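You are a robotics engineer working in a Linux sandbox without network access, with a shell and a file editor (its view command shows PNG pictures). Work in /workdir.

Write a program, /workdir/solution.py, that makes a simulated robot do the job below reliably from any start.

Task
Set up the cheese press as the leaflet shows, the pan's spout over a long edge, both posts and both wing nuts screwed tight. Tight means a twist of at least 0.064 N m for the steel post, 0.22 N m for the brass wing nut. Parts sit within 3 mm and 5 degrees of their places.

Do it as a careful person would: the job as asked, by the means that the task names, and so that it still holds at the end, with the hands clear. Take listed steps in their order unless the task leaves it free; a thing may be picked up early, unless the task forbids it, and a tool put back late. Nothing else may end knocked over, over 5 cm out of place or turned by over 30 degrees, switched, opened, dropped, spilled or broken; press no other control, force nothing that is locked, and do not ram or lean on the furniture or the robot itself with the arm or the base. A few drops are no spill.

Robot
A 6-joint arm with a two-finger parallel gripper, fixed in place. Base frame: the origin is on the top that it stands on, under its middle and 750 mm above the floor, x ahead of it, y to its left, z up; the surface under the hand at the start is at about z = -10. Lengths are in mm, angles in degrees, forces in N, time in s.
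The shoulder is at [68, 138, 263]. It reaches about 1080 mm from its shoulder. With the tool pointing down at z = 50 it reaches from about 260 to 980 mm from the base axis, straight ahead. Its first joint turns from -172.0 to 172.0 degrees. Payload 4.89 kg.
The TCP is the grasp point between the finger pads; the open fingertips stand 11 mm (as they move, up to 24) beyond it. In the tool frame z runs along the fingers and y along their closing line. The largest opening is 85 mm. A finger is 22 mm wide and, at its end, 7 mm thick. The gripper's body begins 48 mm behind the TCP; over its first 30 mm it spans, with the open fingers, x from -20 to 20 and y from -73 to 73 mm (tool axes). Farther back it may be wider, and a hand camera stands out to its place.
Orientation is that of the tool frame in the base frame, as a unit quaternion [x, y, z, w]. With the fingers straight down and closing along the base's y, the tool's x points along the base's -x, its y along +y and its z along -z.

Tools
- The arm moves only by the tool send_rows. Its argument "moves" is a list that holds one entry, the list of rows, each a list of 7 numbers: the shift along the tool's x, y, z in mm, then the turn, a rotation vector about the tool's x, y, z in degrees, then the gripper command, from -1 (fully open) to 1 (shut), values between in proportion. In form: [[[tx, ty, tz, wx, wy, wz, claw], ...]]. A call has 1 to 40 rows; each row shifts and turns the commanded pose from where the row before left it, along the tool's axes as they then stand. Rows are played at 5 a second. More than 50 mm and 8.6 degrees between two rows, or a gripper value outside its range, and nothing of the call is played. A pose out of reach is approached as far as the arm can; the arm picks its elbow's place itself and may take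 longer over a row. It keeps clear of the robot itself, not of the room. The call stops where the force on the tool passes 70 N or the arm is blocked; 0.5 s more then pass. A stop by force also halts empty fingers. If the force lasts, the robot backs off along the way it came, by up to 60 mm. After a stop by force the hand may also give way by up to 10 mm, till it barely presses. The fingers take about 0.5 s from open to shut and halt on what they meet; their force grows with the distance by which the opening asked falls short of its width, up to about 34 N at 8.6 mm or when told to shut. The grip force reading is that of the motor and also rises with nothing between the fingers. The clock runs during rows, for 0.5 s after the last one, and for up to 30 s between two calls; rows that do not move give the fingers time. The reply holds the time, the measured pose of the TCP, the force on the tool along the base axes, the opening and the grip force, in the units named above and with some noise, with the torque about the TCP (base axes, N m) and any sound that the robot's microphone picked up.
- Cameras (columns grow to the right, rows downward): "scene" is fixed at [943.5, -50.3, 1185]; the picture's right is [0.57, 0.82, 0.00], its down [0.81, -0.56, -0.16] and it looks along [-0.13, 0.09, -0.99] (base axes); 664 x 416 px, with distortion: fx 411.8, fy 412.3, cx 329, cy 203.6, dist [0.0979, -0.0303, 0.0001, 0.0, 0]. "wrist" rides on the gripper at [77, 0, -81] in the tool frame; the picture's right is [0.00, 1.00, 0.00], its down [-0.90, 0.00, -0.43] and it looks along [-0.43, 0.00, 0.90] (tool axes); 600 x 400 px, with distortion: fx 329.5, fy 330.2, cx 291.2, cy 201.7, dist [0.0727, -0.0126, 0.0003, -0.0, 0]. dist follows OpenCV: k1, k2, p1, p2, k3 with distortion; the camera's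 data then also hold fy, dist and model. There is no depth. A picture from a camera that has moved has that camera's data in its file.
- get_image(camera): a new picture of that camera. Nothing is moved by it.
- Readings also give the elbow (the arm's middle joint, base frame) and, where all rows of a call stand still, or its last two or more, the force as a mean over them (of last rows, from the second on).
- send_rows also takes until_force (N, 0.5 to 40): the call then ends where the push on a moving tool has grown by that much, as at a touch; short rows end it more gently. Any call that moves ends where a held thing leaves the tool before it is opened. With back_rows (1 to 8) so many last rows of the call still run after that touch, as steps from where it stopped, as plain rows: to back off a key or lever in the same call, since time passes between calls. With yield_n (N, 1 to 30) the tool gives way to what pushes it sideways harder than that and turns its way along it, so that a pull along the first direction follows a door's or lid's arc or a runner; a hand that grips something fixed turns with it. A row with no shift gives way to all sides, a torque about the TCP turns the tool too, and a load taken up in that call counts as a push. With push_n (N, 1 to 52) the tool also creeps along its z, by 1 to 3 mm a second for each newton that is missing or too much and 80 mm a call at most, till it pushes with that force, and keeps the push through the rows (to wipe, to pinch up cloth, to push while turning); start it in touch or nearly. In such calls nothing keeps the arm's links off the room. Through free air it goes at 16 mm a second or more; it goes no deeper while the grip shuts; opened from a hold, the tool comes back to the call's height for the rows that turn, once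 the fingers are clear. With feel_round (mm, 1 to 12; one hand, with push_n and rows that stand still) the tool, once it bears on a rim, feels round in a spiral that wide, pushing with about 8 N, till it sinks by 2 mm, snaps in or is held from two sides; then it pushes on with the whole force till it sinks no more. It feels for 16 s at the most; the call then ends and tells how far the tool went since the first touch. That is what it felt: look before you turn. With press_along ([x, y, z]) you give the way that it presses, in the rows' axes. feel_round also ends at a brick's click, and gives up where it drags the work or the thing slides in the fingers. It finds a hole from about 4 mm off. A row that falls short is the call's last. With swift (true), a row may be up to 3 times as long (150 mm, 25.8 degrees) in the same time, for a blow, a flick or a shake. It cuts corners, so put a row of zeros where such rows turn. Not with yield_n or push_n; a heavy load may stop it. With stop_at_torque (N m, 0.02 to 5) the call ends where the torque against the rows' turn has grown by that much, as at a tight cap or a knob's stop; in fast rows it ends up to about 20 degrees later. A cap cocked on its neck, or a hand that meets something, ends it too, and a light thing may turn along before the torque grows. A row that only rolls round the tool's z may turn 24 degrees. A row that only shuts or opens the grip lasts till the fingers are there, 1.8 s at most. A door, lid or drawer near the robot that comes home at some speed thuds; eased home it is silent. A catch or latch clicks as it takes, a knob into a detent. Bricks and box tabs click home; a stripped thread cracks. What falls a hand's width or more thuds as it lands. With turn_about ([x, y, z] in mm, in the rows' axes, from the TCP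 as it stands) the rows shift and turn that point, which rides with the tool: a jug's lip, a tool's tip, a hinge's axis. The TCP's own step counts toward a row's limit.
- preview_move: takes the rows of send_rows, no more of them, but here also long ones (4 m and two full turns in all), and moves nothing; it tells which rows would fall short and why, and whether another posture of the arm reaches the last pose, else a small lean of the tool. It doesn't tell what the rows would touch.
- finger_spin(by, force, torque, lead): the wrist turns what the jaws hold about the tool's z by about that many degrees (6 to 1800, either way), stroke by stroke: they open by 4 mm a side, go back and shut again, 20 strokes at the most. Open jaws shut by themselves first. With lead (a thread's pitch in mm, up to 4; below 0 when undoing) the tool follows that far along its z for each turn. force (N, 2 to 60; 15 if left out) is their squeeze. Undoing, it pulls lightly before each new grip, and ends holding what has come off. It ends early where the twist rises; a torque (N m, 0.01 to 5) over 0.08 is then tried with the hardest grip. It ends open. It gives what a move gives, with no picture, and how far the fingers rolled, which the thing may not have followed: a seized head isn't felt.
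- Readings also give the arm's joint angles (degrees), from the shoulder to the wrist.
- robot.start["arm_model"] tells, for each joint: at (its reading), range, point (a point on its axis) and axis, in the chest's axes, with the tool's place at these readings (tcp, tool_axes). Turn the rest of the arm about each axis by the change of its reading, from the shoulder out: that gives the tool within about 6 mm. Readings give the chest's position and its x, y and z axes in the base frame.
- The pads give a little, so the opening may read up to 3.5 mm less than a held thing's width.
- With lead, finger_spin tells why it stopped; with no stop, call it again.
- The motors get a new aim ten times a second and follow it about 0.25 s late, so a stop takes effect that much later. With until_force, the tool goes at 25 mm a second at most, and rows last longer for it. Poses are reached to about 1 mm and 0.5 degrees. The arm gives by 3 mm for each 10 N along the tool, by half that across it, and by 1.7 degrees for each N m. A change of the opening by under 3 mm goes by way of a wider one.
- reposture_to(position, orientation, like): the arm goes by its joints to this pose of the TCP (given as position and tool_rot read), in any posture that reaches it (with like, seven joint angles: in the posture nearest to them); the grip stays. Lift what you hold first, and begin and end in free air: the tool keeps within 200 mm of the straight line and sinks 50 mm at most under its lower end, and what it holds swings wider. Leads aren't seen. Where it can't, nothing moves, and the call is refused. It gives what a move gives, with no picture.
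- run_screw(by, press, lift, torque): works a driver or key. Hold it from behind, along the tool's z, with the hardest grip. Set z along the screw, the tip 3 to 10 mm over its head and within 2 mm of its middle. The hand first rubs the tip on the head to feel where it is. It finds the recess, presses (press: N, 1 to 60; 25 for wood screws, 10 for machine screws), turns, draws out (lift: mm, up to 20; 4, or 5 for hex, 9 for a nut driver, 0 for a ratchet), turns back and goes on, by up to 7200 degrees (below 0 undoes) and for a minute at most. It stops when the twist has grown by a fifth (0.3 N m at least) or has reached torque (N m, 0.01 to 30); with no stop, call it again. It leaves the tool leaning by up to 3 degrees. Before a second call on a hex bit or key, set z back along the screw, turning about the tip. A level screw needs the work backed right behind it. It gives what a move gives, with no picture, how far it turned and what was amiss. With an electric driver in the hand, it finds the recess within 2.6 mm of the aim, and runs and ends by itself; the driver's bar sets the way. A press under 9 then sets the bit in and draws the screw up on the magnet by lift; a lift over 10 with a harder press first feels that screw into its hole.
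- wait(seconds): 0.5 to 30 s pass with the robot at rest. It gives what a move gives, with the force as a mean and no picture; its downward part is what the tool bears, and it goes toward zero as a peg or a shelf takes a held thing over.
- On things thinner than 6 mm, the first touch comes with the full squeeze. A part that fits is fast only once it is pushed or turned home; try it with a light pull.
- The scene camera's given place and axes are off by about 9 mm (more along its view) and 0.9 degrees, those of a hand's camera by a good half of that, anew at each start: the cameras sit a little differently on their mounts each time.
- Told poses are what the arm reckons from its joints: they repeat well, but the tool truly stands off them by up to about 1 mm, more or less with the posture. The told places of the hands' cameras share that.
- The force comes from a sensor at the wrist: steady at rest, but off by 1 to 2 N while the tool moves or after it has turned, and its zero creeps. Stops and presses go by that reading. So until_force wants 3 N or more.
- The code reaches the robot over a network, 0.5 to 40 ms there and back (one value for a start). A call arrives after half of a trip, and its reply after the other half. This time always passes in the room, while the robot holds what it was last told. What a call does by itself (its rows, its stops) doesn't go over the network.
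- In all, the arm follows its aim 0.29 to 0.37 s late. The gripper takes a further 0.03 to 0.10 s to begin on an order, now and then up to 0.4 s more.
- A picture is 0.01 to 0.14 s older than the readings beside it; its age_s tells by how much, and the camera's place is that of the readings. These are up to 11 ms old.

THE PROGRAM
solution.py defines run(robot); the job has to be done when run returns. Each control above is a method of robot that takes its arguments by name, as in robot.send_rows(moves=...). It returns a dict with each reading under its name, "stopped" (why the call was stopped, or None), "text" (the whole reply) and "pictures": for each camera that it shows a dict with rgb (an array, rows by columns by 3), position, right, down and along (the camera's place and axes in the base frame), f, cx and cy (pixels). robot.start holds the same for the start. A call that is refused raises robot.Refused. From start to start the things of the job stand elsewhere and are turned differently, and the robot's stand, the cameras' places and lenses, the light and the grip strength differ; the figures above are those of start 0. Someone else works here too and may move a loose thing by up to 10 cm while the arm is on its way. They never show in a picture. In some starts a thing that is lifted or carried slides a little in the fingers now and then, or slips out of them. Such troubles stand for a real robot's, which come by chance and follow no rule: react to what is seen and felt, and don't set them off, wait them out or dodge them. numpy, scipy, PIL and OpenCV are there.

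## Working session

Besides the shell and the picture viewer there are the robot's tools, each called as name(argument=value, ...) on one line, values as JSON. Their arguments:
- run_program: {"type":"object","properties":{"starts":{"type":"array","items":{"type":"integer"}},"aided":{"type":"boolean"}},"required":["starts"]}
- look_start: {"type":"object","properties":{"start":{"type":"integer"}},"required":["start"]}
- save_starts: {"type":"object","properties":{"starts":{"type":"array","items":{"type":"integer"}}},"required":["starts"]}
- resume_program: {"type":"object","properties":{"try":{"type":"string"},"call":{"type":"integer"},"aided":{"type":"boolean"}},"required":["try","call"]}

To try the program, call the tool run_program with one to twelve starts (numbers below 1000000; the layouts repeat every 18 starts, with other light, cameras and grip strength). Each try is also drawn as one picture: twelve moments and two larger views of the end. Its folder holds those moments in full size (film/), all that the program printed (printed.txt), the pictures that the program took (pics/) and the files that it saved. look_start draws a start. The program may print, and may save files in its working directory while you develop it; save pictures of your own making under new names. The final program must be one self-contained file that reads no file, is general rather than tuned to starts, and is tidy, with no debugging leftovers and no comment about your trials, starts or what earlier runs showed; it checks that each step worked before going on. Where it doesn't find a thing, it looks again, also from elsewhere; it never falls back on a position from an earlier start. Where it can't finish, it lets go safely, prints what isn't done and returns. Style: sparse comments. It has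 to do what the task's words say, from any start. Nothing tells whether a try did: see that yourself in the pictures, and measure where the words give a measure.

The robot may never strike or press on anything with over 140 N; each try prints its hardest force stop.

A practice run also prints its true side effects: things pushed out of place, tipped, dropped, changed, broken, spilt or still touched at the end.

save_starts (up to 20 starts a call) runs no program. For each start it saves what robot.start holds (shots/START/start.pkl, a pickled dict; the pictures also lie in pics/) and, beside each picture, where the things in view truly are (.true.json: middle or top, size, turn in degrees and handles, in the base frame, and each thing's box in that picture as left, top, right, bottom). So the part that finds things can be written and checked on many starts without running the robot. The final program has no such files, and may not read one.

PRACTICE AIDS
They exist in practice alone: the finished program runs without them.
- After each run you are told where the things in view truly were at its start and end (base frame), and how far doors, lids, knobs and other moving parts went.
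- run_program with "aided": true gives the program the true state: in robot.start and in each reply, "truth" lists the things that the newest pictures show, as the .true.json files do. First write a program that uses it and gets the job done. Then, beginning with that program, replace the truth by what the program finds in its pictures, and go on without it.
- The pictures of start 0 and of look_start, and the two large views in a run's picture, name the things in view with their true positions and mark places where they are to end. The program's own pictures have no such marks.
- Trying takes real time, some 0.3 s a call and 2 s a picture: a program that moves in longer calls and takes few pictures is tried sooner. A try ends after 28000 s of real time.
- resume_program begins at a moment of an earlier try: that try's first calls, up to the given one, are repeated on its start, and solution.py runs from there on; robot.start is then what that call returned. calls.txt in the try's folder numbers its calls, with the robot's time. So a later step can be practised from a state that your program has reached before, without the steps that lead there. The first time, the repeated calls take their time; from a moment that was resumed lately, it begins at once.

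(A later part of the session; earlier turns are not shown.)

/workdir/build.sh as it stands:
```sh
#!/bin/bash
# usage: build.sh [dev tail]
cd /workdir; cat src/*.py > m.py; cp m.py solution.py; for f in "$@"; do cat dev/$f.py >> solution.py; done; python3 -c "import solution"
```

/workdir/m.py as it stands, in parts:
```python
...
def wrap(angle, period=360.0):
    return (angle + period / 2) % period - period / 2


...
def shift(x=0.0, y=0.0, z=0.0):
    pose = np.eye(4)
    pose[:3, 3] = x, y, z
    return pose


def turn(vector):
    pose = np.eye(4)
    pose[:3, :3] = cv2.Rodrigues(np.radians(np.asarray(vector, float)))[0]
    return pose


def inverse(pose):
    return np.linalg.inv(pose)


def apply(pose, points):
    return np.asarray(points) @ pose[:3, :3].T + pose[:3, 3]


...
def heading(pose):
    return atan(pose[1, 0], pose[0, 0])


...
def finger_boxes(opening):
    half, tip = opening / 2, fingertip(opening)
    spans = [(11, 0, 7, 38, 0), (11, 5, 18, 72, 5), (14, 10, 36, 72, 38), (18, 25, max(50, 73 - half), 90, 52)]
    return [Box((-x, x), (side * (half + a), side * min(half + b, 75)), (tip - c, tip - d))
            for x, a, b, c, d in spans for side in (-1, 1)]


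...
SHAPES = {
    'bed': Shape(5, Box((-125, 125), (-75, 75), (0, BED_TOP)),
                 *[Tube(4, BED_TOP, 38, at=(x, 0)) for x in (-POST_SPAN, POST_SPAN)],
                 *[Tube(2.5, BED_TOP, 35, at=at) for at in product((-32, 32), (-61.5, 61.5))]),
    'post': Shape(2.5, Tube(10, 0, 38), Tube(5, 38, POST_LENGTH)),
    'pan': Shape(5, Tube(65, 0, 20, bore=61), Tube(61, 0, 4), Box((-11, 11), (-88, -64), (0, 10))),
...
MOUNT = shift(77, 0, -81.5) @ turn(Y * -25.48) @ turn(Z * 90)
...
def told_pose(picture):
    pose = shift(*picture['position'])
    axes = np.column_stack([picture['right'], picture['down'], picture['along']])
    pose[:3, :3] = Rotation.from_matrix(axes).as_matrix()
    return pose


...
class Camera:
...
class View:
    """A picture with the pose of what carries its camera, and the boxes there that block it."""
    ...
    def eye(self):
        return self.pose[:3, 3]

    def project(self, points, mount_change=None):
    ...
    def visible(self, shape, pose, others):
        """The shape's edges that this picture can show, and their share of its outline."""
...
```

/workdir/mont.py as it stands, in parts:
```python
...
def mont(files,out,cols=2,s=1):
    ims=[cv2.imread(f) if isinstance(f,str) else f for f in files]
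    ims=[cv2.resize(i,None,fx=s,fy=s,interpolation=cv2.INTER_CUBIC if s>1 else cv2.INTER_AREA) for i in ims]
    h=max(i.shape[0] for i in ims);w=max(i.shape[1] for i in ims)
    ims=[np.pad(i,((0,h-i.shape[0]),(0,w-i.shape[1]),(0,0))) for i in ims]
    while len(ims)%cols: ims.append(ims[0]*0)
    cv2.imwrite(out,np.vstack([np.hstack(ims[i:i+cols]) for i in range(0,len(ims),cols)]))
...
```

```bash
cd /workdir && cat src/a_shapes.py src/b_vision.py
```

```text
"""Assembles the cheese press: posts, pan, mold, follower, pusher, bar, springs, yoke, washers, nuts.

Lengths are in mm and angles in degrees. Poses are 4x4 matrices in the base frame; a part's own
frame has its origin in the middle of its underside.
"""
from collections import namedtuple
from itertools import product

import cv2
import numpy as np
from scipy.spatial.transform import Rotation

X, Y, Z = np.eye(3)
BOARD, BED_TOP, POST_SPAN, POST_LENGTH = 8.0, 25.0, 95.0, 185.0


class Trouble(Exception):
    """A step did not work out."""


# ---------------------------------------------------------------- geometry

def sin(angle):
    return np.sin(np.radians(angle))


def cos(angle):
    return np.cos(np.radians(angle))


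def atan(y, x):
    return np.degrees(np.arctan2(y, x))


def wrap(angle, period=360.0):
    return (angle + period / 2) % period - period / 2


def norm(v):
    return np.linalg.norm(v, axis=-1)


def unit(v):
    return v / (norm(v)[..., None] + 1e-12)


def shift(x=0.0, y=0.0, z=0.0):
    pose = np.eye(4)
    pose[:3, 3] = x, y, z
    return pose


def turn(vector):
    pose = np.eye(4)
    pose[:3, :3] = cv2.Rodrigues(np.radians(np.asarray(vector, float)))[0]
    return pose


def inverse(pose):
    return np.linalg.inv(pose)


def apply(pose, points):
    return np.asarray(points) @ pose[:3, :3].T + pose[:3, 3]


def nudged(pose, by, spin=(0, 0, 0)):
    """The pose shifted along, and turned on the spot about, the base axes."""
    out = turn(spin) @ pose
    out[:3, 3] = pose[:3, 3] + by
    return out


def rotation_between(a, b):
    return Rotation.from_matrix(a[:3, :3].T @ b[:3, :3]).as_rotvec(degrees=True)


def swing(a, b):
    """The shortest rotation vector that takes direction a to direction b."""
    axis = np.cross(a, b)
    return unit(axis) * atan(norm(axis), a @ b)


def heading(pose):
    return atan(pose[1, 0], pose[0, 0])


def tilt(pose):
    return atan(norm(pose[:2, 2]), pose[2, 2])


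def lean(tool):
    return 180.0 - tilt(tool)


def apart(a, b, axes=3):
    return norm(a[:axes, 3] - b[:axes, 3])


def downward(yaw, pitch=0.0):
    """Tool orientation; a positive pitch swings the fingertips toward the camera's side."""
    return turn(Z * yaw) @ turn(Y * (180.0 + pitch))


def segment(a, b, step):
    count = max(1, int(round(norm(b - a) / step)))
    points = a + (np.arange(count)[:, None] + 0.5) / count * (b - a)
    return np.hstack([points, np.tile(unit(b - a), (count, 1))])


def slab(start, ray, low, high):
    ray = np.where(abs(ray) < 1e-9, 1e-9, ray)
    a, b = (low - start) / ray, (high - start) / ray
    return np.minimum(a, b), np.maximum(a, b)


class Tube:
    """An upright cylinder with an optional bore; with no height it is a mere circle."""

    def __init__(self, radius, bottom, top, bore=0.0, at=(0.0, 0.0)):
        self.radius, self.bottom, self.top, self.bore = radius, bottom, top, bore
        self.at = np.array([*at, 0.0])

    def ring(self, radius, z, step):
        angle = np.linspace(0, 360, max(12, int(2 * np.pi * radius / step)), endpoint=False)
        out = np.column_stack([cos(angle), sin(angle), 0 * angle])
        return np.hstack([self.at + radius * out + Z * z, np.cross(Z, out)])

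    def edges(self, step):
        return [self.ring(r, z, step) for r in (self.radius, self.bore) if r for z in {self.bottom, self.top}]

    def limbs(self, eye, step):
        toward = (eye - self.at) * [1, 1, 0]
        if self.top == self.bottom or norm(toward) <= self.radius * 1.01:
            return []
        near = self.radius / norm(toward)
        side = np.array([-toward[1], toward[0], 0]) / norm(toward) * np.sqrt(1 - near ** 2)
        feet = [self.at + self.radius * (near * unit(toward) + s * side) for s in (-1, 1)]
        return [segment(foot + Z * self.bottom, foot + Z * self.top, step) for foot in feet]

    def skin(self, step):
        levels = np.linspace(self.bottom, self.top, int((self.top - self.bottom) / step) + 2)
        rings = [(self.radius, z) for z in levels] + [(r, self.top) for r in np.arange(self.bore, self.radius, step)]
        return np.vstack([self.ring(r, z, step)[::1 if r > 8 else 2, :3] for r, z in rings])

    def crossed(self, start, ray):
        near, far = slab(start[:, 2], ray[:, 2], self.bottom, self.top)
        p, d = start[:, :2] - self.at[:2], ray[:, :2]
        a, b, c = (d * d).sum(1) + 1e-12, (p * d).sum(1), (p * p).sum(1)

        def within(radius):
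            root = np.sqrt(np.maximum(b * b - a * (c - radius ** 2), 0))
            return np.maximum(np.minimum(far, (root - b) / a).clip(0, 1) - np.maximum(near, (-root - b) / a).clip(0, 1), 0)
        return within(self.radius) - within(self.bore)


class Box:
    def __init__(self, xs, ys, zs, frame=np.eye(4)):
        self.low, self.high = np.sort(np.array([xs, ys, zs], float)).T
        self.frame, self.back = frame, inverse(frame)
        self.corners = apply(frame, list(product(*zip(self.low, self.high))))

    def edges(self, step):
        return [segment(self.corners[i], self.corners[i | bit], step)
                for i in range(8) for bit in (1, 2, 4) if not i & bit]

    def limbs(self, eye, step):
        return []

    def skin(self, step):
        ticks = [np.linspace(a, b, int((b - a) / (2.5 * step)) + 2) for a, b in zip(self.low, self.high)]
        return np.vstack([apply(self.frame, list(product(*ticks))), np.vstack(self.edges(step))[:, :3]])

    def crossed(self, start, ray):
        near, far = slab(apply(self.back, start), ray @ self.frame[:3, :3], self.low, self.high)
        return np.maximum(far.min(1).clip(0, 1) - near.max(1).clip(0, 1), 0)

    def distance(self, points):
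        local = apply(self.back, points)
        out = np.maximum(self.low - local, local - self.high)
        return norm(np.maximum(out, 0)) + np.minimum(out.max(-1), 0)


class Shape:
    """A union of solids. Edges are rows of a point and the edge's direction there."""

    def __init__(self, step, *solids):
        self.step, self.solids = step, solids
        self.edges = np.vstack([e for solid in solids for e in solid.edges(step)])
        self.bounds = Box(*zip(self.edges[:, :3].min(0), self.edges[:, :3].max(0)))
        self.height = self.bounds.high[2]
        self.middle = Z * self.height / 2
        self.radius = norm(self.edges[:, :3] - self.middle).max()
        self._skin = None

    @property
    def skin(self):
        if self._skin is None:
            self._skin = np.vstack([solid.skin(max(8.0, 1.2 * self.step)) for solid in self.solids])
        return self._skin

    def hides(self, pose, points, eye, depth=0.6):
        back = inverse(pose)
        start = apply(back, points)
        ray = apply(back, eye) - start
        return sum(solid.crossed(start, ray) for solid in self.solids) * norm(ray) > depth

    def outline(self, pose, eye):
        """The edges seen from the eye, in the shape's frame."""
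        eye = apply(inverse(pose), eye)
        edges = np.vstack([self.edges] + [e for solid in self.solids for e in solid.limbs(eye, self.step)])
        return edges[~self.hides(np.eye(4), edges[:, :3], eye)]


def bar_shape(width, height):
    holes = [Tube(5.8, z, z, at=(x, 0)) for x in (-POST_SPAN, POST_SPAN) for z in (0, height)]
    return Shape(4, Box((-115, 115), (-width / 2, width / 2), (0, height)), *holes)


def fingertip(opening):
    """How far the fingertips stand beyond the TCP."""
    return np.sqrt(57.15 ** 2 - (opening / 2 - 6) ** 2) - 33.15


def finger_boxes(opening):
    half, tip = opening / 2, fingertip(opening)
    spans = [(11, 0, 7, 38, 0), (11, 5, 18, 72, 5), (14, 10, 36, 72, 38), (18, 25, max(50, 73 - half), 90, 52)]
    return [Box((-x, x), (side * (half + a), side * min(half + b, 75)), (tip - c, tip - d))
            for x, a, b, c, d in spans for side in (-1, 1)]


PALM = [Box((-20, 20), (-55, 55), (-78, -48)), Box((-40, 40), (-55, 55), (-150, -78)),
        Box((40, 102), (-24, 24), (-125, -70))]
CARD = shift(0, -96.5, 0) @ turn(X * 60)
SHAPES = {
    'bed': Shape(5, Box((-125, 125), (-75, 75), (0, BED_TOP)),
                 *[Tube(4, BED_TOP, 38, at=(x, 0)) for x in (-POST_SPAN, POST_SPAN)],
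                 *[Tube(2.5, BED_TOP, 35, at=at) for at in product((-32, 32), (-61.5, 61.5))]),
    'post': Shape(2.5, Tube(10, 0, 38), Tube(5, 38, POST_LENGTH)),
    'pan': Shape(5, Tube(65, 0, 20, bore=61), Tube(61, 0, 4), Box((-11, 11), (-88, -64), (0, 10))),
    'mold': Shape(5, Tube(50, 0, 70, bore=47), Tube(47, 0, 42)),
    'follower': Shape(4, Tube(46, 0, 10), Tube(11.5, 10, 34)),
    'pusher': Shape(3, Tube(24, 0, 45)),
    'bar': bar_shape(36, 16),
    'spring': Shape(1.8, Tube(9.8, 0, 32, bore=7)),
    'yoke': bar_shape(30, 12),
    'washer': Shape(1.5, Tube(13, 0, 5, bore=5.35)),
    'nut': Shape(1.5, Tube(9.5, 0, 12, bore=5), *[Box((s * 10, s * 22), (-2, 2), (4, 22)) for s in (-1, 1)]),
    'leaflet': Shape(10, Box((-210, 210), (0, 306), (-1.5, 1.5), CARD)),
}


# ---------------------------------------------------------------- vision

MOUNT = shift(77, 0, -81.5) @ turn(Y * -25.48) @ turn(Z * 90)
Sighting = namedtuple('Sighting', 'pose score seen')


def told_pose(picture):
    pose = shift(*picture['position'])
    axes = np.column_stack([picture['right'], picture['down'], picture['along']])
    pose[:3, :3] = Rotation.from_matrix(axes).as_matrix()
    return pose


def sample(image, pixels):
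    grid = np.asarray(pixels, np.float32).reshape(len(pixels), -1, 2)
    values = cv2.remap(image, grid, None, cv2.INTER_LINEAR, borderMode=cv2.BORDER_REPLICATE)
    return values.reshape(*np.shape(pixels)[:-1], *image.shape[2:])


def edge_field(image, grain):
    """Per pixel, the edge normal's doubled angle as a vector whose length tends to 1 at clear edges."""
    gx, gy = (cv2.Scharr(image, cv2.CV_32F, *order) / 32 for order in ((1, 0), (0, 1)))
    xx, yy, xy = (gx * gx).mean(2), (gy * gy).mean(2), (gx * gy).mean(2)
    return np.dstack([xx - yy, 2 * xy]) / (xx + yy + np.float32(grain ** 2))[..., None]


class Camera:
    def __init__(self, mount):
        self.mount = mount


class View:
    """A picture with the pose of what carries its camera, and the boxes there that block it."""

    def __init__(self, picture, carrier, camera, blinds=()):
        self.carrier, self.camera, self.rgb = carrier, camera, picture['rgb']
        self.focal = np.array([picture['f'], picture.get('fy', picture['f'])])
        self.centre = np.array([picture['cx'], picture['cy']])
        self.lens = picture.get('dist', np.zeros(5))
        self.image = cv2.GaussianBlur(np.sqrt(self.rgb.astype(np.float32) + 40) * 28, (0, 0), 0.6)
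        self.free = np.zeros(self.rgb.shape[:2], np.float32)
        self.free[4:-3, 3:-3] = 1
        for box in blinds:
            points = apply(carrier, box.skin(8))
            pixels = self.project(points[apply(inverse(self.pose), points)[:, 2] > 20])
            if len(pixels) > 2:
                cv2.fillConvexPoly(self.free, cv2.convexHull(pixels.clip(-3000, 3000).astype(np.int32)), 0)
        self.free = cv2.erode(self.free, np.ones((5, 5)))
        slope = np.sqrt((np.diff(self.image, axis=0)[:, 1:] ** 2 + np.diff(self.image, axis=1)[1:] ** 2).mean(2))
        self.grain = 1.2 + 1.2 * np.percentile(slope, 40)
        self.field = edge_field(self.image, self.grain)

    @property
    def pose(self):
        return self.carrier @ self.camera.mount

    @property
    def eye(self):
        return self.pose[:3, 3]

    def project(self, points, mount_change=None):
        pose = self.pose if mount_change is None else self.pose @ mount_change
        local = (points - pose[:3, 3]) @ pose[:3, :3]
        x, y = np.moveaxis(local[..., :2] / np.maximum(local[..., 2:], 1e-3), -1, 0).clip(-9, 9)
        k1, k2, p1, p2 = self.lens[:4]
        r = np.minimum(x * x + y * y, 1.6)
        gain = 1 + k1 * r + k2 * r * r + 2 * p1 * y + 2 * p2 * x
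        return np.stack([x * gain + p2 * r, y * gain + p1 * r], -1) * self.focal + self.centre

    def shows(self, points):
        return sample(self.free, self.project(points)) > 0.5

    def visible(self, shape, pose, others):
        """The shape's edges that this picture can show, and their share of its outline."""
        edges = shape.outline(pose, self.eye)
        points = apply(pose, edges[:, :3])
        keep = self.shows(points)
        for other, place in others:
            keep &= ~other.hides(place, points, self.eye, 2.0)
        return edges[keep], keep.mean()

    def trace(self, edges, pose, reach, mount_change=None):
        """For each model edge: its pixel, its normal, the way to the picture's edge and that edge's clarity."""
        points = apply(pose, edges[:, :3])
        pixels = self.project(points, mount_change)
        along = unit(self.project(points + 0.3 * edges[:, 3:] @ pose[:3, :3].T, mount_change) - pixels)
        normal = along[:, ::-1] * [1, -1]
        steps = np.arange(-reach - 1, reach + 1.1, 0.5)
        line = pixels[:, None] + steps[:, None] * normal[:, None]
        profile = sum(sample(self.image, line + k * along[:, None]) for k in (-1, 0, 1)) / 3
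        slope = np.sqrt(((profile[:, 2:] - profile[:, :-2]) ** 2).mean(2))
        left, mid, right = slope[:, :-2], slope[:, 1:-1], slope[:, 2:]
        doubled = np.column_stack([normal[:, 0] ** 2 - normal[:, 1] ** 2, 2 * normal[:, 0] * normal[:, 1]])
        clarity = (sample(self.field, line[:, 2:-2]) * doubled[:, None]).sum(2).clip(0) * (mid >= left) * (mid > right)
        ways = steps[2:-2] + (0.25 * (right - left) / np.maximum(2 * mid - left - right, 1e-6)).clip(-0.3, 0.3)
        best = np.arange(len(edges)), (clarity * mid ** 0.25 * np.exp(-(ways / reach) ** 2)).argmax(1)
        return pixels, normal, ways[best], clarity[best]


def adjust(tracks, spread, reaches):
    """Robust least squares on the distances between model edges and picture edges.

    A track is (view, shape, place, others), where place maps the parameters to the shape's pose
    and to a change of the camera's mount. spread is how far each parameter is expected to move.
    """
    spread = np.array(spread, float)
    values = np.zeros(len(spread))
    for reach in reaches:
        normal_matrix, pull = np.diag(spread ** -2.0), -values / spread ** 2
        for view, shape, place, others in tracks:
            pose, change = place(values)
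            edges, _ = view.visible(shape, pose, others)
            if len(edges) < 6:
                continue
            pixels, normal, way, clarity = view.trace(edges, pose, reach, change)
            moved = [place(values + d) for d in np.eye(len(values)) * 0.02]
            slopes = np.column_stack([((view.project(apply(p, edges[:, :3]), c) - pixels) * normal).sum(1) / 0.02
                                      for p, c in moved])
            weight = clarity ** 2 / (1 + (way / (0.4 * reach)) ** 2) ** 2
            normal_matrix += slopes.T * weight @ slopes
            pull += slopes.T @ (weight * way)
        values += np.linalg.solve(normal_matrix, pull)
    return values


def judge(views, shape, pose, others=()):
    """How well the picture that agrees least bears the pose out."""
    scores, shares = [], []
    for view in views:
        edges, share = view.visible(shape, pose, others)
        shares.append(share)
        if len(edges) >= 10:
            _, _, way, clarity = view.trace(edges, pose, 2)
            scores.append(np.mean(clarity * np.exp(-(way / 1.3) ** 2)))
    return Sighting(pose, min(scores, default=0.0), max(shares))


def fit(views, shape, pose, others=(), spread=(5, 5, 1, 0, 0, 5), reaches=(4, 3, 3, 2, 2, 2), frame=None):
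    """Refines a pose by shifts along and turns about the frame's axes (by default the base's, at the shape)."""
    frame = shift(*apply(pose, shape.middle)) if frame is None else frame
    free, local = np.flatnonzero(spread), inverse(frame) @ pose

    def place(values):
        full = np.zeros(6)
        full[free] = values
        return frame @ shift(*full[:3]) @ turn(full[3:]) @ local, None
    values = adjust([(view, shape, place, others) for view in views], np.array(spread)[free], reaches)
    return judge(views, shape, place(values)[0], others)


def search(view, shape, stances, centre, span, count=6):
    """The likeliest poses for a shape that stands in one of the stances within span of the centre."""
    eye = view.eye
    level = np.mean([apply(stance, shape.middle)[2] for stance in stances])
    depth = eye[2] - level
    pitch = max(norm(eye - [*centre[:2], level]) / view.focal[0], shape.step / 3)
    top = max(apply(stance, shape.bounds.corners)[:, 2].max() for stance in stances)
    if eye[2] - top < 40:
        return []
    margin = span + max(abs(apply(stance, shape.bounds.corners)[:, :2]).max() for stance in stances)
    limits = np.array([(centre[:2] + s * margin - eye[:2]) * depth / (eye[2] - z)
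                       for s in (-1, 1) for z in (top, 2 * level - top)]).clip(-2.5 * depth, 2.5 * depth)
    corner = limits.min(0)
    xs, ys = (np.arange(a, b + 4 * pitch, pitch) for a, b in zip(corner, limits.max(0)))
    pixels = view.project(eye + np.dstack([*np.meshgrid(xs, ys), np.full((len(ys), len(xs)), -depth)]))
    blur = 0.4 * norm(pixels[len(ys) // 2, len(xs) // 2] - pixels[len(ys) // 2, len(xs) // 2 + 1])
    field = edge_field(sample(cv2.GaussianBlur(view.image, (0, 0), np.clip(blur, 0.2, 3)), pixels), 1.3 * view.grain)
    bins = np.array([cv2.dilate((field @ np.float32([cos(45 * k), sin(45 * k)])).clip(0) ** 2, np.ones((2, 2)))
                     for k in range(8)])
    bins = np.where(sample(view.free, pixels) > 0.5, bins - 0.4 * np.roll(bins, 4, 0), np.float32(0.15))

    stride = 1.5 * pitch
    ticks = np.arange(-span, span + stride, stride)
    tile = max(8, int(depth * (0.12 if top - level > 50 else 0.35) / stride))
    tiles = np.array_split(np.arange(len(ticks)), -(-len(ticks) // tile))
    scores = np.zeros((len(ticks), len(ticks)), np.float32)
    chosen = np.zeros(scores.shape, int)
    for rows, columns in product(tiles, tiles):
        gx, gy = centre[0] + ticks[columns], centre[1] + ticks[rows]
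        if not view.shows(np.array(list(product(gx[::max(1, len(gx) // 3)], gy[::max(1, len(gy) // 3)], [level])))).any():
            continue
        window = np.s_[rows[0]:rows[-1] + 1, columns[0]:columns[-1] + 1]
        for index, stance in enumerate(stances):
            edges = shape.outline(shift(gx.mean(), gy.mean()) @ stance, eye)
            edges = edges[np.linspace(0, len(edges) - 1, min(len(edges), 80)).astype(int)]
            points, tangents = apply(stance, edges[:, :3]) - eye, edges[:, 3:] @ stance[:3, :3].T
            flat = tangents[:, :2] - (points[:, :2] + [gx.mean(), gy.mean()]) * tangents[:, 2:] / points[:, 2:]
            which = np.round(atan(flat[:, 0], -flat[:, 1]) / 22.5).astype(int) % 8
            gain = -depth / points[:, 2:]
            ix = (((points[:, :1] + gx) * gain - corner[0]) / pitch + 1).astype(np.int32).clip(0, len(xs) - 1)
            iy = (((points[:, 1:2] + gy) * gain - corner[1]) / pitch + 1).astype(np.int32).clip(0, len(ys) - 1)
            found = bins.take(((which[:, None] * len(ys) + iy) * len(xs))[:, :, None] + ix[:, None, :]).mean(0)
            chosen[window][found > scores[window]] = index
            scores[window] = np.maximum(scores[window], found)
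    poses, gap = [], max(2, int(0.2 * min(shape.radius, 60) / stride))
    while len(poses) < count and scores.max() > 0.17:
        row, column = np.unravel_index(scores.argmax(), scores.shape)
        poses.append(shift(centre[0] + ticks[column], centre[1] + ticks[row]) @ stances[chosen[row, column]])
        scores[max(0, row - gap):row + gap + 1, max(0, column - gap):column + gap + 1] = 0
    return poses


def calibrate(views, bed):
    """Fits the hand camera's mount and the bed's pose to pictures of the bed from several sides."""
    camera = views[0].camera
    start = inverse(camera.mount) @ MOUNT

    def place(values):
        return nudged(bed, values[6:9], Z * values[9]), start @ shift(*values[:3]) @ turn(values[3:6])
    values = adjust([(view, SHAPES['bed'], place, ()) for view in views],
                    [4] * 3 + [0.6] * 3 + [30] * 3 + [5], (14, 12, 9, 6, 4, 3, 2, 2, 2))
    bed, change = place(values)
    camera.mount = camera.mount @ change
    return judge(views, SHAPES['bed'], bed)
```

```bash
cd /workdir && cat src/c_arm.py src/d_hand.py dev/log.py dev/gather.py
```

```text
# ---------------------------------------------------------------- reach and clearance

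Posture = namedtuple('Posture', 'azimuth bend roll links')


class Kinematics:
    """The arm in its elbow-up posture, with its links as capsules."""

    def __init__(self, start):
        model = start['arm_model']
        points = np.array(model['point']) + start['chest position']
        side = np.array(model['axis'][1])
        flat = points - np.outer(points @ side, side)
        self.origin = points[0]
        self.offsets = (points[[1, 4, 5]] - points[0]) @ side
        self.upper, self.fore = norm(flat[3] - flat[1]), norm(flat[4] - flat[3])
        self.wrist = abs((points[6] - points[5]) @ model['axis'][5])
        self.hand = (np.add(model['tcp'], start['chest position']) - points[5]) @ model['axis'][6]

    def posture(self, tool):
        knuckle = tool[:3, 3] - self.hand * tool[:3, 2] - self.origin
        radial = knuckle[:2] @ knuckle[:2] - self.offsets[2] ** 2
        if radial < 200 ** 2:
            return None
        azimuth = atan(knuckle[1], knuckle[0]) - atan(self.offsets[2], np.sqrt(radial))
        out, side = np.array([[cos(azimuth), sin(azimuth), 0], [-sin(azimuth), cos(azimuth), 0]])
        if abs(side @ tool[:3, 2]) > sin(65):
            return None
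        wrist = knuckle - self.offsets[2] * side - self.wrist * unit(Z * (out @ tool[:3, 2]) - out * tool[2, 2])
        fold = (wrist @ wrist - self.upper ** 2 - self.fore ** 2) / (2 * self.upper * self.fore)
        if not cos(155) < fold < cos(12):
            return None
        bend = np.degrees(np.arccos(fold))
        rise = atan(wrist[2], wrist @ out) + atan(self.fore * sin(bend), self.upper + self.fore * cos(bend))
        elbow = self.upper * (out * cos(rise) + Z * sin(rise))
        a, b, c = np.outer(self.offsets, side)
        links = [(0 * a, a + 20 * side, 60), (a, elbow + a, 50), (elbow + 25 * side, elbow + a + 10 * side, 55),
                 (elbow + b, wrist + b, 38), (wrist - 15 * side, wrist + c, 40), (wrist + c, knuckle, 42),
                 (knuckle - 20 * tool[:3, 2], knuckle + 90 * tool[:3, 2], 40)]
        roll = atan(side @ tool[:3, 0], side @ tool[:3, 1])
        return Posture(azimuth, bend, roll, [(p + self.origin, q + self.origin, r) for p, q, r in links])

    def clearance(self, tool, boxes, cloud, floor):
        """The least gap that arm and hand leave to the cloud; far below zero if out of reach."""
        posture = self.posture(tool)
        if posture is None or abs(posture.roll) > 171:
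            return -999.0
        gap = min(apply(tool, box.corners)[:, 2].min() for box in PALM) - floor
        if not len(cloud):
            return gap
        top = cloud[:, 2].max()
        for p, q, radius in posture.links:
            low = min(p[2], q[2]) - radius
            gap = min(gap, low - floor)
            if low - 40 < top:
                near = cloud[cloud[:, 2] > low - 40] - p
                along = (near @ (q - p) / ((q - p) @ (q - p))).clip(0, 1)
                gap = min(gap, norm(near - along[:, None] * (q - p)).min() - radius)
        local = (cloud - tool[:3, 3]) @ tool[:3, :3]
        corners = np.vstack([box.corners for box in boxes])
        local = local[((local > corners.min(0) - 30) & (local < corners.max(0) + 30)).all(1)]
        return min([gap, 30.0] + [box.distance(local).min() for box in boxes if len(local)])

    def unwound(self, tool):
        """The tool's lean as a rotation vector, and its yaw as the last joint has to wind it."""
        bow = swing(-Z, tool[:3, 2])
        yaw = heading(turn(-bow) @ tool) + 180
        posture = self.posture(tool)
        about = posture.azimuth - posture.roll if posture else 0.0
        return np.array([*tool[:3, 3], *bow[:2], about + wrap(yaw - about)])

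    def between(self, start, end, step, angle, ease=False):
        a, b = self.unwound(start), self.unwound(end)
        count = int(np.ceil(max(norm(b[:3] - a[:3]) / step, (norm(b[3:5] - a[3:5]) + abs(b[5] - a[5])) / angle, 0.1)))
        pace = np.ones(count)
        if ease and count > 1:
            pace = np.array([0.3, 0.7, *pace[2:], 0.7, 0.3])
        states = a + np.cumsum(pace)[:, None] / pace.sum() * (b - a)
        return [shift(*s[:3]) @ turn([s[3], s[4], 0]) @ downward(s[5]) for s in states]


# ---------------------------------------------------------------- motion

class Dropped(Trouble):
    """The fingers have lost what they held."""


class Arm:
    def __init__(self, robot):
        self.robot, self.reply = robot, robot.start
        self.kinematics = Kinematics(robot.start)
        self.camera = Camera(MOUNT)
        self.width = 85.0
        self.held_width = None

    @property
    def tool(self):
        pose = shift(*self.reply['position'])
        pose[:3, :3] = Rotation.from_quat(self.reply['tool_rot']).as_matrix()
        return pose

    @property
    def opening(self):
        return self.reply['opening']

    @property
    def force(self):
        return np.array(self.reply.get('mean force', self.reply['contact_force']))

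    def call(self, control, **arguments):
        self.reply = getattr(self.robot, control)(**arguments)
        return self.reply

    def play(self, poses, hold=0, **options):
        """Runs through the poses; tells whether the run was cut short."""
        claw = float(np.clip(1 - 2 * self.width / 85, -1, 1))
        rows = [[*map(float, (inverse(a) @ b)[:3, 3]), *map(float, rotation_between(a, b)), claw]
                for a, b in zip([self.tool, *poses], poses)] + [[0.0] * 6 + [claw]] * hold
        for first in range(0, len(rows), 40):
            self.call('send_rows', moves=[rows[first:first + 40]], **options)
            cut = bool(self.reply['stopped']) or 'out of reach' in self.reply['text']
            if self.held_width and self.opening < 0.4 * self.held_width:
                self.held_width = None
                raise Dropped('it left the fingers')
            if cut:
                return True
        return False

    def follow(self, waypoints, step=40.0, hold=0):
        poses = []
        for a, b in zip([self.tool, *waypoints], waypoints):
            rolling = norm(rotation_between(a, b)[:2]) < 0.01 and apart(a, b) < 0.01 and not self.held_width
            poses += self.kinematics.between(a, b, step, 20 if rolling else 8, ease=True)
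        if self.play(poses, hold):
            raise Trouble(f"the arm was held up: {self.reply['stopped'] or 'out of reach'}")

    def settle(self, goal, within=0.25):
        for _ in range(3):
            if apart(self.tool, goal, 2) < within and norm(rotation_between(self.tool, goal)) < 0.2:
                return
            self.follow([goal], hold=1)

    def probe(self, by, force, step=1.0):
        """Shifts the tool until it meets something; tells whether it did."""
        return self.play(self.kinematics.between(self.tool, nudged(self.tool, by), step, 8), until_force=force)

    def grip(self, width, hold=1):
        self.width, self.held_width = width, None
        self.play([], hold)

    def wrist_view(self):
        picture = self.robot.get_image(camera='wrist')['pictures']['wrist']
        tool = told_pose(picture) @ inverse(MOUNT)
        tool[:3, 3] = self.reply['position']
        return View(picture, tool, self.camera, finger_boxes(self.opening))

    def scene_view(self):
        picture = self.robot.get_image(camera='scene')['pictures']['scene']
        return View(picture, told_pose(picture), Camera(np.eye(4)))

    def raised(self, pose, z, pull):
        """The pose at another height, drawn in toward the base by pull or as far as reach needs."""
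        inward = unit((self.kinematics.origin - pose[:3, 3]) * [1, 1, 0])
        for extra in range(0, 300, 10):
            out = nudged(pose, inward * (pull + extra) + Z * (z - pose[2, 3]))
            posture = self.kinematics.posture(out)
            if posture and posture.bend > 18:
                return out
        return nudged(pose, Z * (z - pose[2, 3]))

    def route(self, goal, boxes, cloud, floor, margin=14.0):
        """Waypoints up, across and down to the goal, as low as leaves the margin; None if there are none."""
        start = self.tool

        def gap(pose):
            return self.kinematics.clearance(pose, boxes, cloud, floor)

        def hang(pose):
            return pose[2, 3] - min(apply(pose, box.corners)[:, 2].min() for box in boxes)

        ends = [(end, min(gap(end), margin) - 1) for end in (start, goal)]

        def clear(a, b):
            poses = self.kinematics.between(a, b, 14, 7)
            return all(gap(pose) >= min(margin, *(max(least, -8) + 0.05 * apart(pose, end, 2) for end, least in ends))
                       for pose in poses[::4] + poses[2::4] + poses[1::2])

        lowest = max(start[2, 3], goal[2, 3])
        if apart(start, goal, 2) > 90:
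            lowest = max(lowest, floor + 85 + max(hang(start), hang(goal)))
        elif clear(start, goal):
            return [goal]
        for rise, pull in sorted(product((0, 25, 50, 80, 120, 170, 230), (0, 70, 150)), key=sum):
            a, b = (self.raised(end, lowest + rise, pull * (norm(end[:2, 3]) > 600)) for end in (start, goal))
            if clear(a, b) and clear(start, a) and clear(b, goal):
                return [p for p, end in ((a, start), (b, goal)) if apart(p, end) > 2] + [goal]
        return None


import pickle, time, os, json
np.set_printoptions(precision=1, suppress=True, linewidth=200)
NAMES = {'marble press bed': 'bed', 'drip pan': 'pan', 'cheese mold': 'mold', 'follower disc': 'follower', 'pusher block': 'pusher',
         'maple press bar': 'bar', 'coil spring': 'spring', 'walnut yoke': 'yoke', 'brass washer': 'washer', 'steel post': 'post',
         'brass wing nut': 'nut', 'cheese press leaflet': 'leaflet'}
STD = {'text', 'truth', 'pictures', 'position', 'tool_rot', 'contact_force', 'torque', 'opening', 'finger_force', 'joint angles', 'elbow',
       'chest position', 'chest axes', 'time_s', "joints allow a turn about the tool's z of", 'mean force'}


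class Logged:
    def __init__(self, robot):
        self.r, self.start, self.Refused, self.last = robot, robot.start, robot.Refused, robot.start
        self.n = 0
        self.f = open('log.txt', 'w')
        self.truth = robot.start.get('truth', [])
        self.job = None
        pickle.dump(robot.start, open('start.pkl', 'wb'))

    def say(self, *a):
        print(*a, file=self.f, flush=True)

    def __getattr__(self, name):
        def call(**kw):
            import sys
            out = getattr(self.r, name)(**kw)
            self.n += 1
            fr, st = sys._getframe(1), []
            while fr and fr.f_code.co_name != 'run':
                st.append(fr.f_code.co_name); fr = fr.f_back
            st = [s for s in st if s not in ('call', 'play', 'wrist_view', 'wrapped')][:3]
            if name == 'get_image':
                self.truth = out.get('truth', [])
                o = dict(out, last={k: v for k, v in self.last.items() if k not in ('pictures', 'truth')}, stack=st)
                j = self.job
                if j:
                    o['state'] = j.dev_state()
                o['pictures'] = {c: dict(p, rgb=cv2.imencode('.png', p['rgb'])[1]) for c, p in out['pictures'].items()}
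                pickle.dump(o, open(f'p{self.n:04d}.pkl', 'wb'))
                self.say(self.n, 'PIC', kw['camera'], '<'.join(st))
            else:
                self.last = out
                ex = ' '.join(f'{k[:40]}={str(v)[:70]}' for k, v in out.items() if k not in STD and v is not None and not k.startswith('stopped in'))
                self.say(self.n, out.get('time_s'), '<'.join(st), *[f'{k}={v}' for k, v in kw.items() if k != 'moves'],
                         str([out.get('position'), 'F', out.get('mean force', out.get('contact_force')), 'tz', out['torque'][2], 'o', out['opening'], 'j6', out['joint angles'][6]]).replace(', ', ' ').replace("'", '')[1:-1], ex)
            return out
        return call


def run(robot):
    robot = Logged(robot)
    arm = Arm(robot)
    T = {t['name']: t for t in robot.start['truth']}
    b = T['marble press bed']; z0 = b['foot_top_z'][0]
    B = shift(*b['centre'][:2], z0) @ turn(Z * b['yaw'])
    arm.follow([nudged(arm.tool, Z * max(0, z0 + 340 - arm.tool[2, 3]))])

    def look(target, rolls, pitch, d):
        for roll in rolls:
            yaw = atan(target[1], target[0] - 60) - 11 - roll
            R = downward(yaw, pitch)
            goal = nudged(R, target - apply(R @ MOUNT, unit(np.array([0, -.1, 1])) * d))
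            if arm.kinematics.clearance(goal, PALM, np.zeros((0, 3)), z0) > 0 and arm.kinematics.posture(goal).bend > 25:
                way = arm.route(goal, PALM, np.zeros((0, 3)), z0)
                if way:
                    arm.follow(way, hold=2); return arm.wrist_view()
        print('no view', target)
    c = apply(B, [0, 0, 25])
    look(c, [0], 25, 400)
    arm.scene_view()
    look(apply(B, [-330, -40, 8]), [0, 60, 120, 160], 20, 420)
    look(apply(B, [310, -40, 8]), [0, 60, 120, 160], 20, 420)
    arm.scene_view()
    arm.follow([arm.raised(arm.tool, 420, 100)])
    look(apply(B, [0, 300, 130]), [160, 120, 60], 10, 450)
    look(c, [150], 15, 330); look(c, [75], -15, 330); look(c, [-30], 10, 330); look(c, [-130], 20, 320)
    look(c, [-90], 0, 240); look(c, [0], -20, 240); look(c, [0], 30, 220); look(c, [90], 5, 240)
```

```bash
cd /workdir && cat mont.py && ls runs runs/010_start1 runs/009_start0 shots/0 shots/0/pics && python3 - <<'E'
import pickle
o=pickle.load(open('runs/010_start1/start.pkl','rb'))
print(o.keys())
for t in o['truth']: print(t)
print({k:(v if k!='rgb' else v.shape) for k,v in o['pictures']['wrist'].items()})
E
cat runs/010_start1/log.txt | cut -c1-220
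```

```text
import sys,cv2,numpy as np
def mont(files,out,cols=2,s=1):
    ims=[cv2.imread(f) if isinstance(f,str) else f for f in files]
    ims=[cv2.resize(i,None,fx=s,fy=s,interpolation=cv2.INTER_CUBIC if s>1 else cv2.INTER_AREA) for i in ims]
    h=max(i.shape[0] for i in ims);w=max(i.shape[1] for i in ims)
    ims=[np.pad(i,((0,h-i.shape[0]),(0,w-i.shape[1]),(0,0))) for i in ims]
    while len(ims)%cols: ims.append(ims[0]*0)
    cv2.imwrite(out,np.vstack([np.hstack(ims[i:i+cols]) for i in range(0,len(ims),cols)]))
if __name__=='__main__': mont(sys.argv[4:],sys.argv[1],int(sys.argv[2]),float(sys.argv[3]))
runs:
002_start0
003_start0
004_start0
005_start1
006_start1
006_start12
006_start17
007_start1
008_start0
009_start0
010_start1
010_start12
010_start2
010_start6

runs/009_start0:
calls.txt
film
film.png
p0.pkl
p1.pkl
p10.pkl
p100.pkl
p101.pkl
p102.pkl
p103.pkl
p104.pkl
p105.pkl
p106.pkl
p107.pkl
p108.pkl
p109.pkl
p11.pkl
p110.pkl
p111.pkl
p112.pkl
p113.pkl
p114.pkl
p115.pkl
p12.pkl
p13.pkl
p14.pkl
p15.pkl
p16.pkl
p17.pkl
p18.pkl
p19.pkl
p2.pkl
p20.pkl
p21.pkl
p22.pkl
p23.pkl
p24.pkl
p25.pkl
p26.pkl
p27.pkl
p28.pkl
p29.pkl
p3.pkl
p30.pkl
p31.pkl
p32.pkl
p33.pkl
p34.pkl
p35.pkl
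p36.pkl
p37.pkl
p38.pkl
p39.pkl
p4.pkl
p40.pkl
p41.pkl
p42.pkl
p43.pkl
p44.pkl
p45.pkl
p46.pkl
p47.pkl
p48.pkl
p49.pkl
p5.pkl
p50.pkl
p51.pkl
p52.pkl
p53.pkl
p54.pkl
p55.pkl
p56.pkl
p57.pkl
p58.pkl
p59.pkl
p6.pkl
p60.pkl
p61.pkl
p62.pkl
p63.pkl
p64.pkl
p65.pkl
p66.pkl
p67.pkl
p68.pkl
p69.pkl
p7.pkl
p70.pkl
p71.pkl
p72.pkl
p73.pkl
p74.pkl
p75.pkl
p76.pkl
p77.pkl
p78.pkl
p79.pkl
p8.pkl
p80.pkl
p81.pkl
p82.pkl
p83.pkl
p84.pkl
p85.pkl
p86.pkl
p87.pkl
p88.pkl
p89.pkl
p9.pkl
p90.pkl
p91.pkl
p92.pkl
p93.pkl
p94.pkl
p95.pkl
p96.pkl
p97.pkl
p98.pkl
p99.pkl
pics
printed.txt
solution.py

runs/010_start1:
calls.txt
film
film.png
log.txt
p0003.pkl
p0004.pkl
p0006.pkl
p0008.pkl
p0009.pkl
p0012.pkl
p0014.pkl
p0016.pkl
p0018.pkl
p0020.pkl
p0022.pkl
p0024.pkl
p0026.pkl
p0028.pkl
pics
printed.txt
solution.py
start.pkl

shots/0:
pics
start.pkl

shots/0/pics:
000_scene.json
000_scene.png
000_scene.true.json
000_wrist.json
000_wrist.png
000_wrist.true.json
dict_keys(['stopped', 'text', 'time_s', 'position', 'tool_rot', 'contact_force', 'torque', 'opening', 'finger_force', 'joint angles', 'elbow', 'chest position', 'chest axes', 'truth', 'pictures', 'arm_model'])
{'name': 'marble press bed', 'centre': [622.0, 94.0, 19.0], 'size': [250.0, 150.0, 38.0], 'yaw': 42.0, 'tilt': 0, 'foot_top_z': [0.0, 38.0]}
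{'name': 'drip pan', 'centre': [348.0, -269.0, 18.0], 'size': [130.0, 153.0, 20.0], 'yaw': 45.0, 'tilt': 0, 'foot_top_z': [8.0, 28.0]}
{'name': 'cheese mold', 'centre': [522.0, -117.0, 43.0], 'size': [100.0, 100.0, 70.0], 'yaw': 45.0, 'tilt': 0, 'foot_top_z': [8.0, 78.0]}
{'name': 'follower disc', 'centre': [389.0, -100.0, 25.0], 'size': [92.0, 92.0, 34.0], 'yaw': 45.0, 'tilt': 0, 'foot_top_z': [8.0, 42.0]}
{'name': 'pusher block', 'centre': [462.0, -211.0, 31.0], 'size': [48.0, 48.0, 45.0], 'yaw': 45.0, 'tilt': 0, 'foot_top_z': [8.0, 53.0]}
{'name': 'maple press bar', 'centre': [918.0, 185.0, 24.0], 'size': [230.0, 36.0, 16.0], 'yaw': 45.0, 'tilt': 0, 'foot_top_z': [16.0, 32.0]}
{'name': 'coil spring', 'centre': [760.0, 201.0, 24.0], 'size': [20.0, 20.0, 32.0], 'yaw': 45.0, 'tilt': 0, 'foot_top_z': [8.0, 40.0]}
{'name': 'coil spring', 'centre': [799.0, 240.0, 24.0], 'size': [20.0, 20.0, 32.0], 'yaw': 45.0, 'tilt': 0, 'foot_top_z': [8.0, 40.0]}
{'name': 'walnut yoke', 'centre': [873.0, 230.0, 22.0], 'size': [230.0, 30.0, 12.0], 'yaw': 45.0, 'tilt': 0, 'foot_top_z': [16.0, 28.0]}
{'name': 'brass washer', 'centre': [1032.0, 302.0, 18.0], 'size': [26.0, 26.0, 5.0], 'yaw': 45.0, 'tilt': 0, 'foot_top_z': [15.0, 20.0]}
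{'name': 'brass washer', 'centre': [989.0, 344.0, 18.0], 'size': [26.0, 26.0, 5.0], 'yaw': 45.0, 'tilt': 0, 'foot_top_z': [15.0, 20.0]}
{'name': 'steel post', 'centre': [840.0, 376.0, 101.0], 'size': [20.0, 20.0, 185.0], 'yaw': 45.0, 'tilt': 0, 'foot_top_z': [8.0, 193.0]}
{'name': 'brass wing nut', 'centre': [849.0, 290.0, 19.0], 'size': [45.0, 19.0, 22.0], 'yaw': 45.0, 'tilt': 0, 'foot_top_z': [8.0, 30.0]}
{'name': 'steel post', 'centre': [897.0, 433.0, 101.0], 'size': [20.0, 20.0, 185.0], 'yaw': 45.0, 'tilt': 0, 'foot_top_z': [8.0, 193.0]}
{'name': 'brass wing nut', 'centre': [909.0, 350.0, 19.0], 'size': [45.0, 19.0, 22.0], 'yaw': 45.0, 'tilt': 0, 'foot_top_z': [8.0, 30.0]}
{'name': 'cheese press leaflet', 'centre': [329.0, 294.0, 133.0], 'size': [420.0, 193.0, 265.0], 'yaw': 59.0, 'tilt': 0, 'foot_top_z': [0.0, 265.0]}
{'position': array([427.6,  94.5, 351.5]), 'right': array([0.001, 1.   , 0.001]), 'down': array([ 0.902 , -0.0013,  0.4318]), 'along': array([ 4.318e-01,  5.000e-04, -9.020e-01]), 'f': 329.5, 'cx': 291.2, 'cy': 201.7, 'fy': 330.2, 'dist': array([ 0.0727, -0.0126,  0.0003, -0.    ,  0.    ]), 'model': 'radial', 'age_s': 0.027, 'rgb': (400, 600, 3)}
1 1.5 follow [503.4 93.9 339.8] F [0.2 0.1 -0.5] tz -0.02 o 85.2 j6 -5.2 
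2 4.1 follow<look [693.9 91.5 316.6] F [-0.01 1.01 -0.95] tz 0.06 o 85.2 j6 -1.8 
3 PIC wrist look
4 PIC scene scene_view
5 8.0 follow<look [440.5 -182.7 325.3] F [1.44 0.56 -0.3] tz 0.1 o 85.2 j6 -6.8 
6 PIC wrist look
7 12.6 follow<look [862.4 228.3 324.7] F [4.02 0.06 0.86] tz 0.23 o 85.2 j6 115.2 
8 PIC wrist look
9 PIC scene scene_view
10 14.6 follow [765.9 201.3 420.0] F [4.2 0.2 0.1] tz 0.24 o 85.2 j6 113.0 
11 18.7 follow<look [431.1 329.5 477.6] F [4.64 -0.54 0.86] tz 0.16 o 85.2 j6 154.1 
12 PIC wrist look
13 23.4 follow<look [599.0 81.6 255.9] F [4.89 -0.34 1.17] tz 0.19 o 85.2 j6 142.6 
14 PIC wrist look
15 27.8 follow<look [600.5 184.6 237.5] F [3.23 -1.03 1.04] tz -0.04 o 85.2 j6 88.4 
16 PIC wrist look
17 32.8 follow<look [627.3 96.5 256.2] F [-1.38 0.88 -0.7] tz 0.01 o 85.2 j6 -30.1 
18 PIC wrist look
19 37.5 follow<look [593.9 130.3 242.6] F [-3.97 0.49 -0.98] tz 0.04 o 85.2 j6 -122.7 
20 PIC wrist look
21 40.7 follow<look [621.5 89.5 168.6] F [-3.35 0.64 -0.72] tz -0.07 o 85.2 j6 -93.0 
22 PIC wrist look
23 45.0 follow<look [568.7 95.3 159.3] F [0.88 -1.24 0.47] tz 0.04 o 85.2 j6 -3.7 
24 PIC wrist look
25 48.2 follow<look [687.1 92.0 133.3] F [0.1 1.35 -1.12] tz 0.11 o 85.2 j6 -1.6 
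26 PIC wrist look
27 52.9 follow<look [622.0 85.2 168.6] F [3.61 -0.25 0.67] tz 0.09 o 85.2 j6 84.4 
28 PIC wrist look
```

View /workdir/start0/pics/000_scene.png

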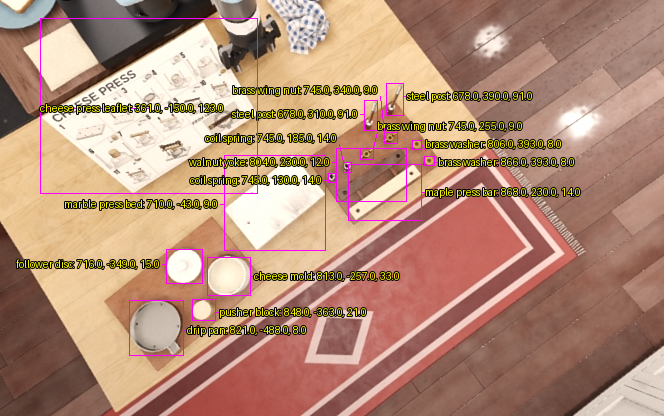

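```bash
cd /workdir && cat > off.py <<'E'
import pickle, glob, time, sys, os
from m import *
from mont import mont
np.set_printoptions(precision=2, suppress=True, linewidth=200)
NAMES = {'marble press bed': 'bed', 'drip pan': 'pan', 'cheese mold': 'mold', 'follower disc': 'follower', 'pusher block': 'pusher',
         'maple press bar': 'bar', 'coil spring': 'spring', 'walnut yoke': 'yoke', 'brass washer': 'washer', 'steel post': 'post',
         'brass wing nut': 'nut', 'cheese press leaflet': 'leaflet'}
def truth(lst):
    out=[]
    for t in lst:
        k=NAMES.get(t['name'])
        if not k: continue
        P=shift(*t['centre'][:2],t['foot_top_z'][0])@turn(Z*t['yaw'])
        if k=='pan': P=P@shift(0,11.5,0)
        out.append((k,P))
    return out
def mkview(o,cam,camera):
    p=dict(o['pictures'][cam])
    if p['rgb'].ndim<3: p['rgb']=cv2.imdecode(p['rgb'],1)
    if cam=='scene': return View(p,told_pose(p),Camera(np.eye(4)))
    last=o.get('last',o)
    tool=told_pose(p)@inverse(MOUNT); tool[:3,3]=last['position']
    v=View(p,tool,camera,finger_boxes(last['opening'])); v.last=last
    return v
def load(run,camera=None,only=None):
    camera=camera or Camera(MOUNT); out=[]
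    for f in sorted(glob.glob(run+'/p*.pkl'),key=lambda f:int(f.split('/p')[-1][:-4])):
        n=int(f.split('/p')[-1][:-4])
        if only is not None and n not in only: continue
        o=pickle.load(open(f,'rb'))
        for cam in o['pictures']:
            v=mkview(o,cam,camera); v.cam=cam; v.n=n; v.truth=truth(o.get('truth',[])); v.o=o; out.append(v)
    return out
def draw(v,items,s=2,others=()):
    im=cv2.resize(v.rgb[...,::-1],None,fx=s,fy=s,interpolation=cv2.INTER_CUBIC)
    for it in items:
        k,P=it[:2]; col=it[2] if len(it)>2 else (0,255,0)
        sh=SHAPES[k] if isinstance(k,str) else k
        e,_=v.visible(sh,P,others)
        if not len(e): continue
        for p in v.project(apply(P,e[:,:3])):
            cv2.circle(im,(int(((p[0]+.5)*s-.5)*16),int(((p[1]+.5)*s-.5)*16)),12,col,-1,cv2.LINE_AA,4)
    return im
def err(P,T,period=360): return np.array([*(P[:3,3]-T[:3,3]),wrap(heading(P)-heading(T),period)])
E
./build.sh log gather; python3 - <<'E'
from off import *
V=load('runs/010_start1')
mont([draw(v,v.truth,1) for v in V[:6]],'v/a.png',3,1)
E
```

```text
(no output)
```

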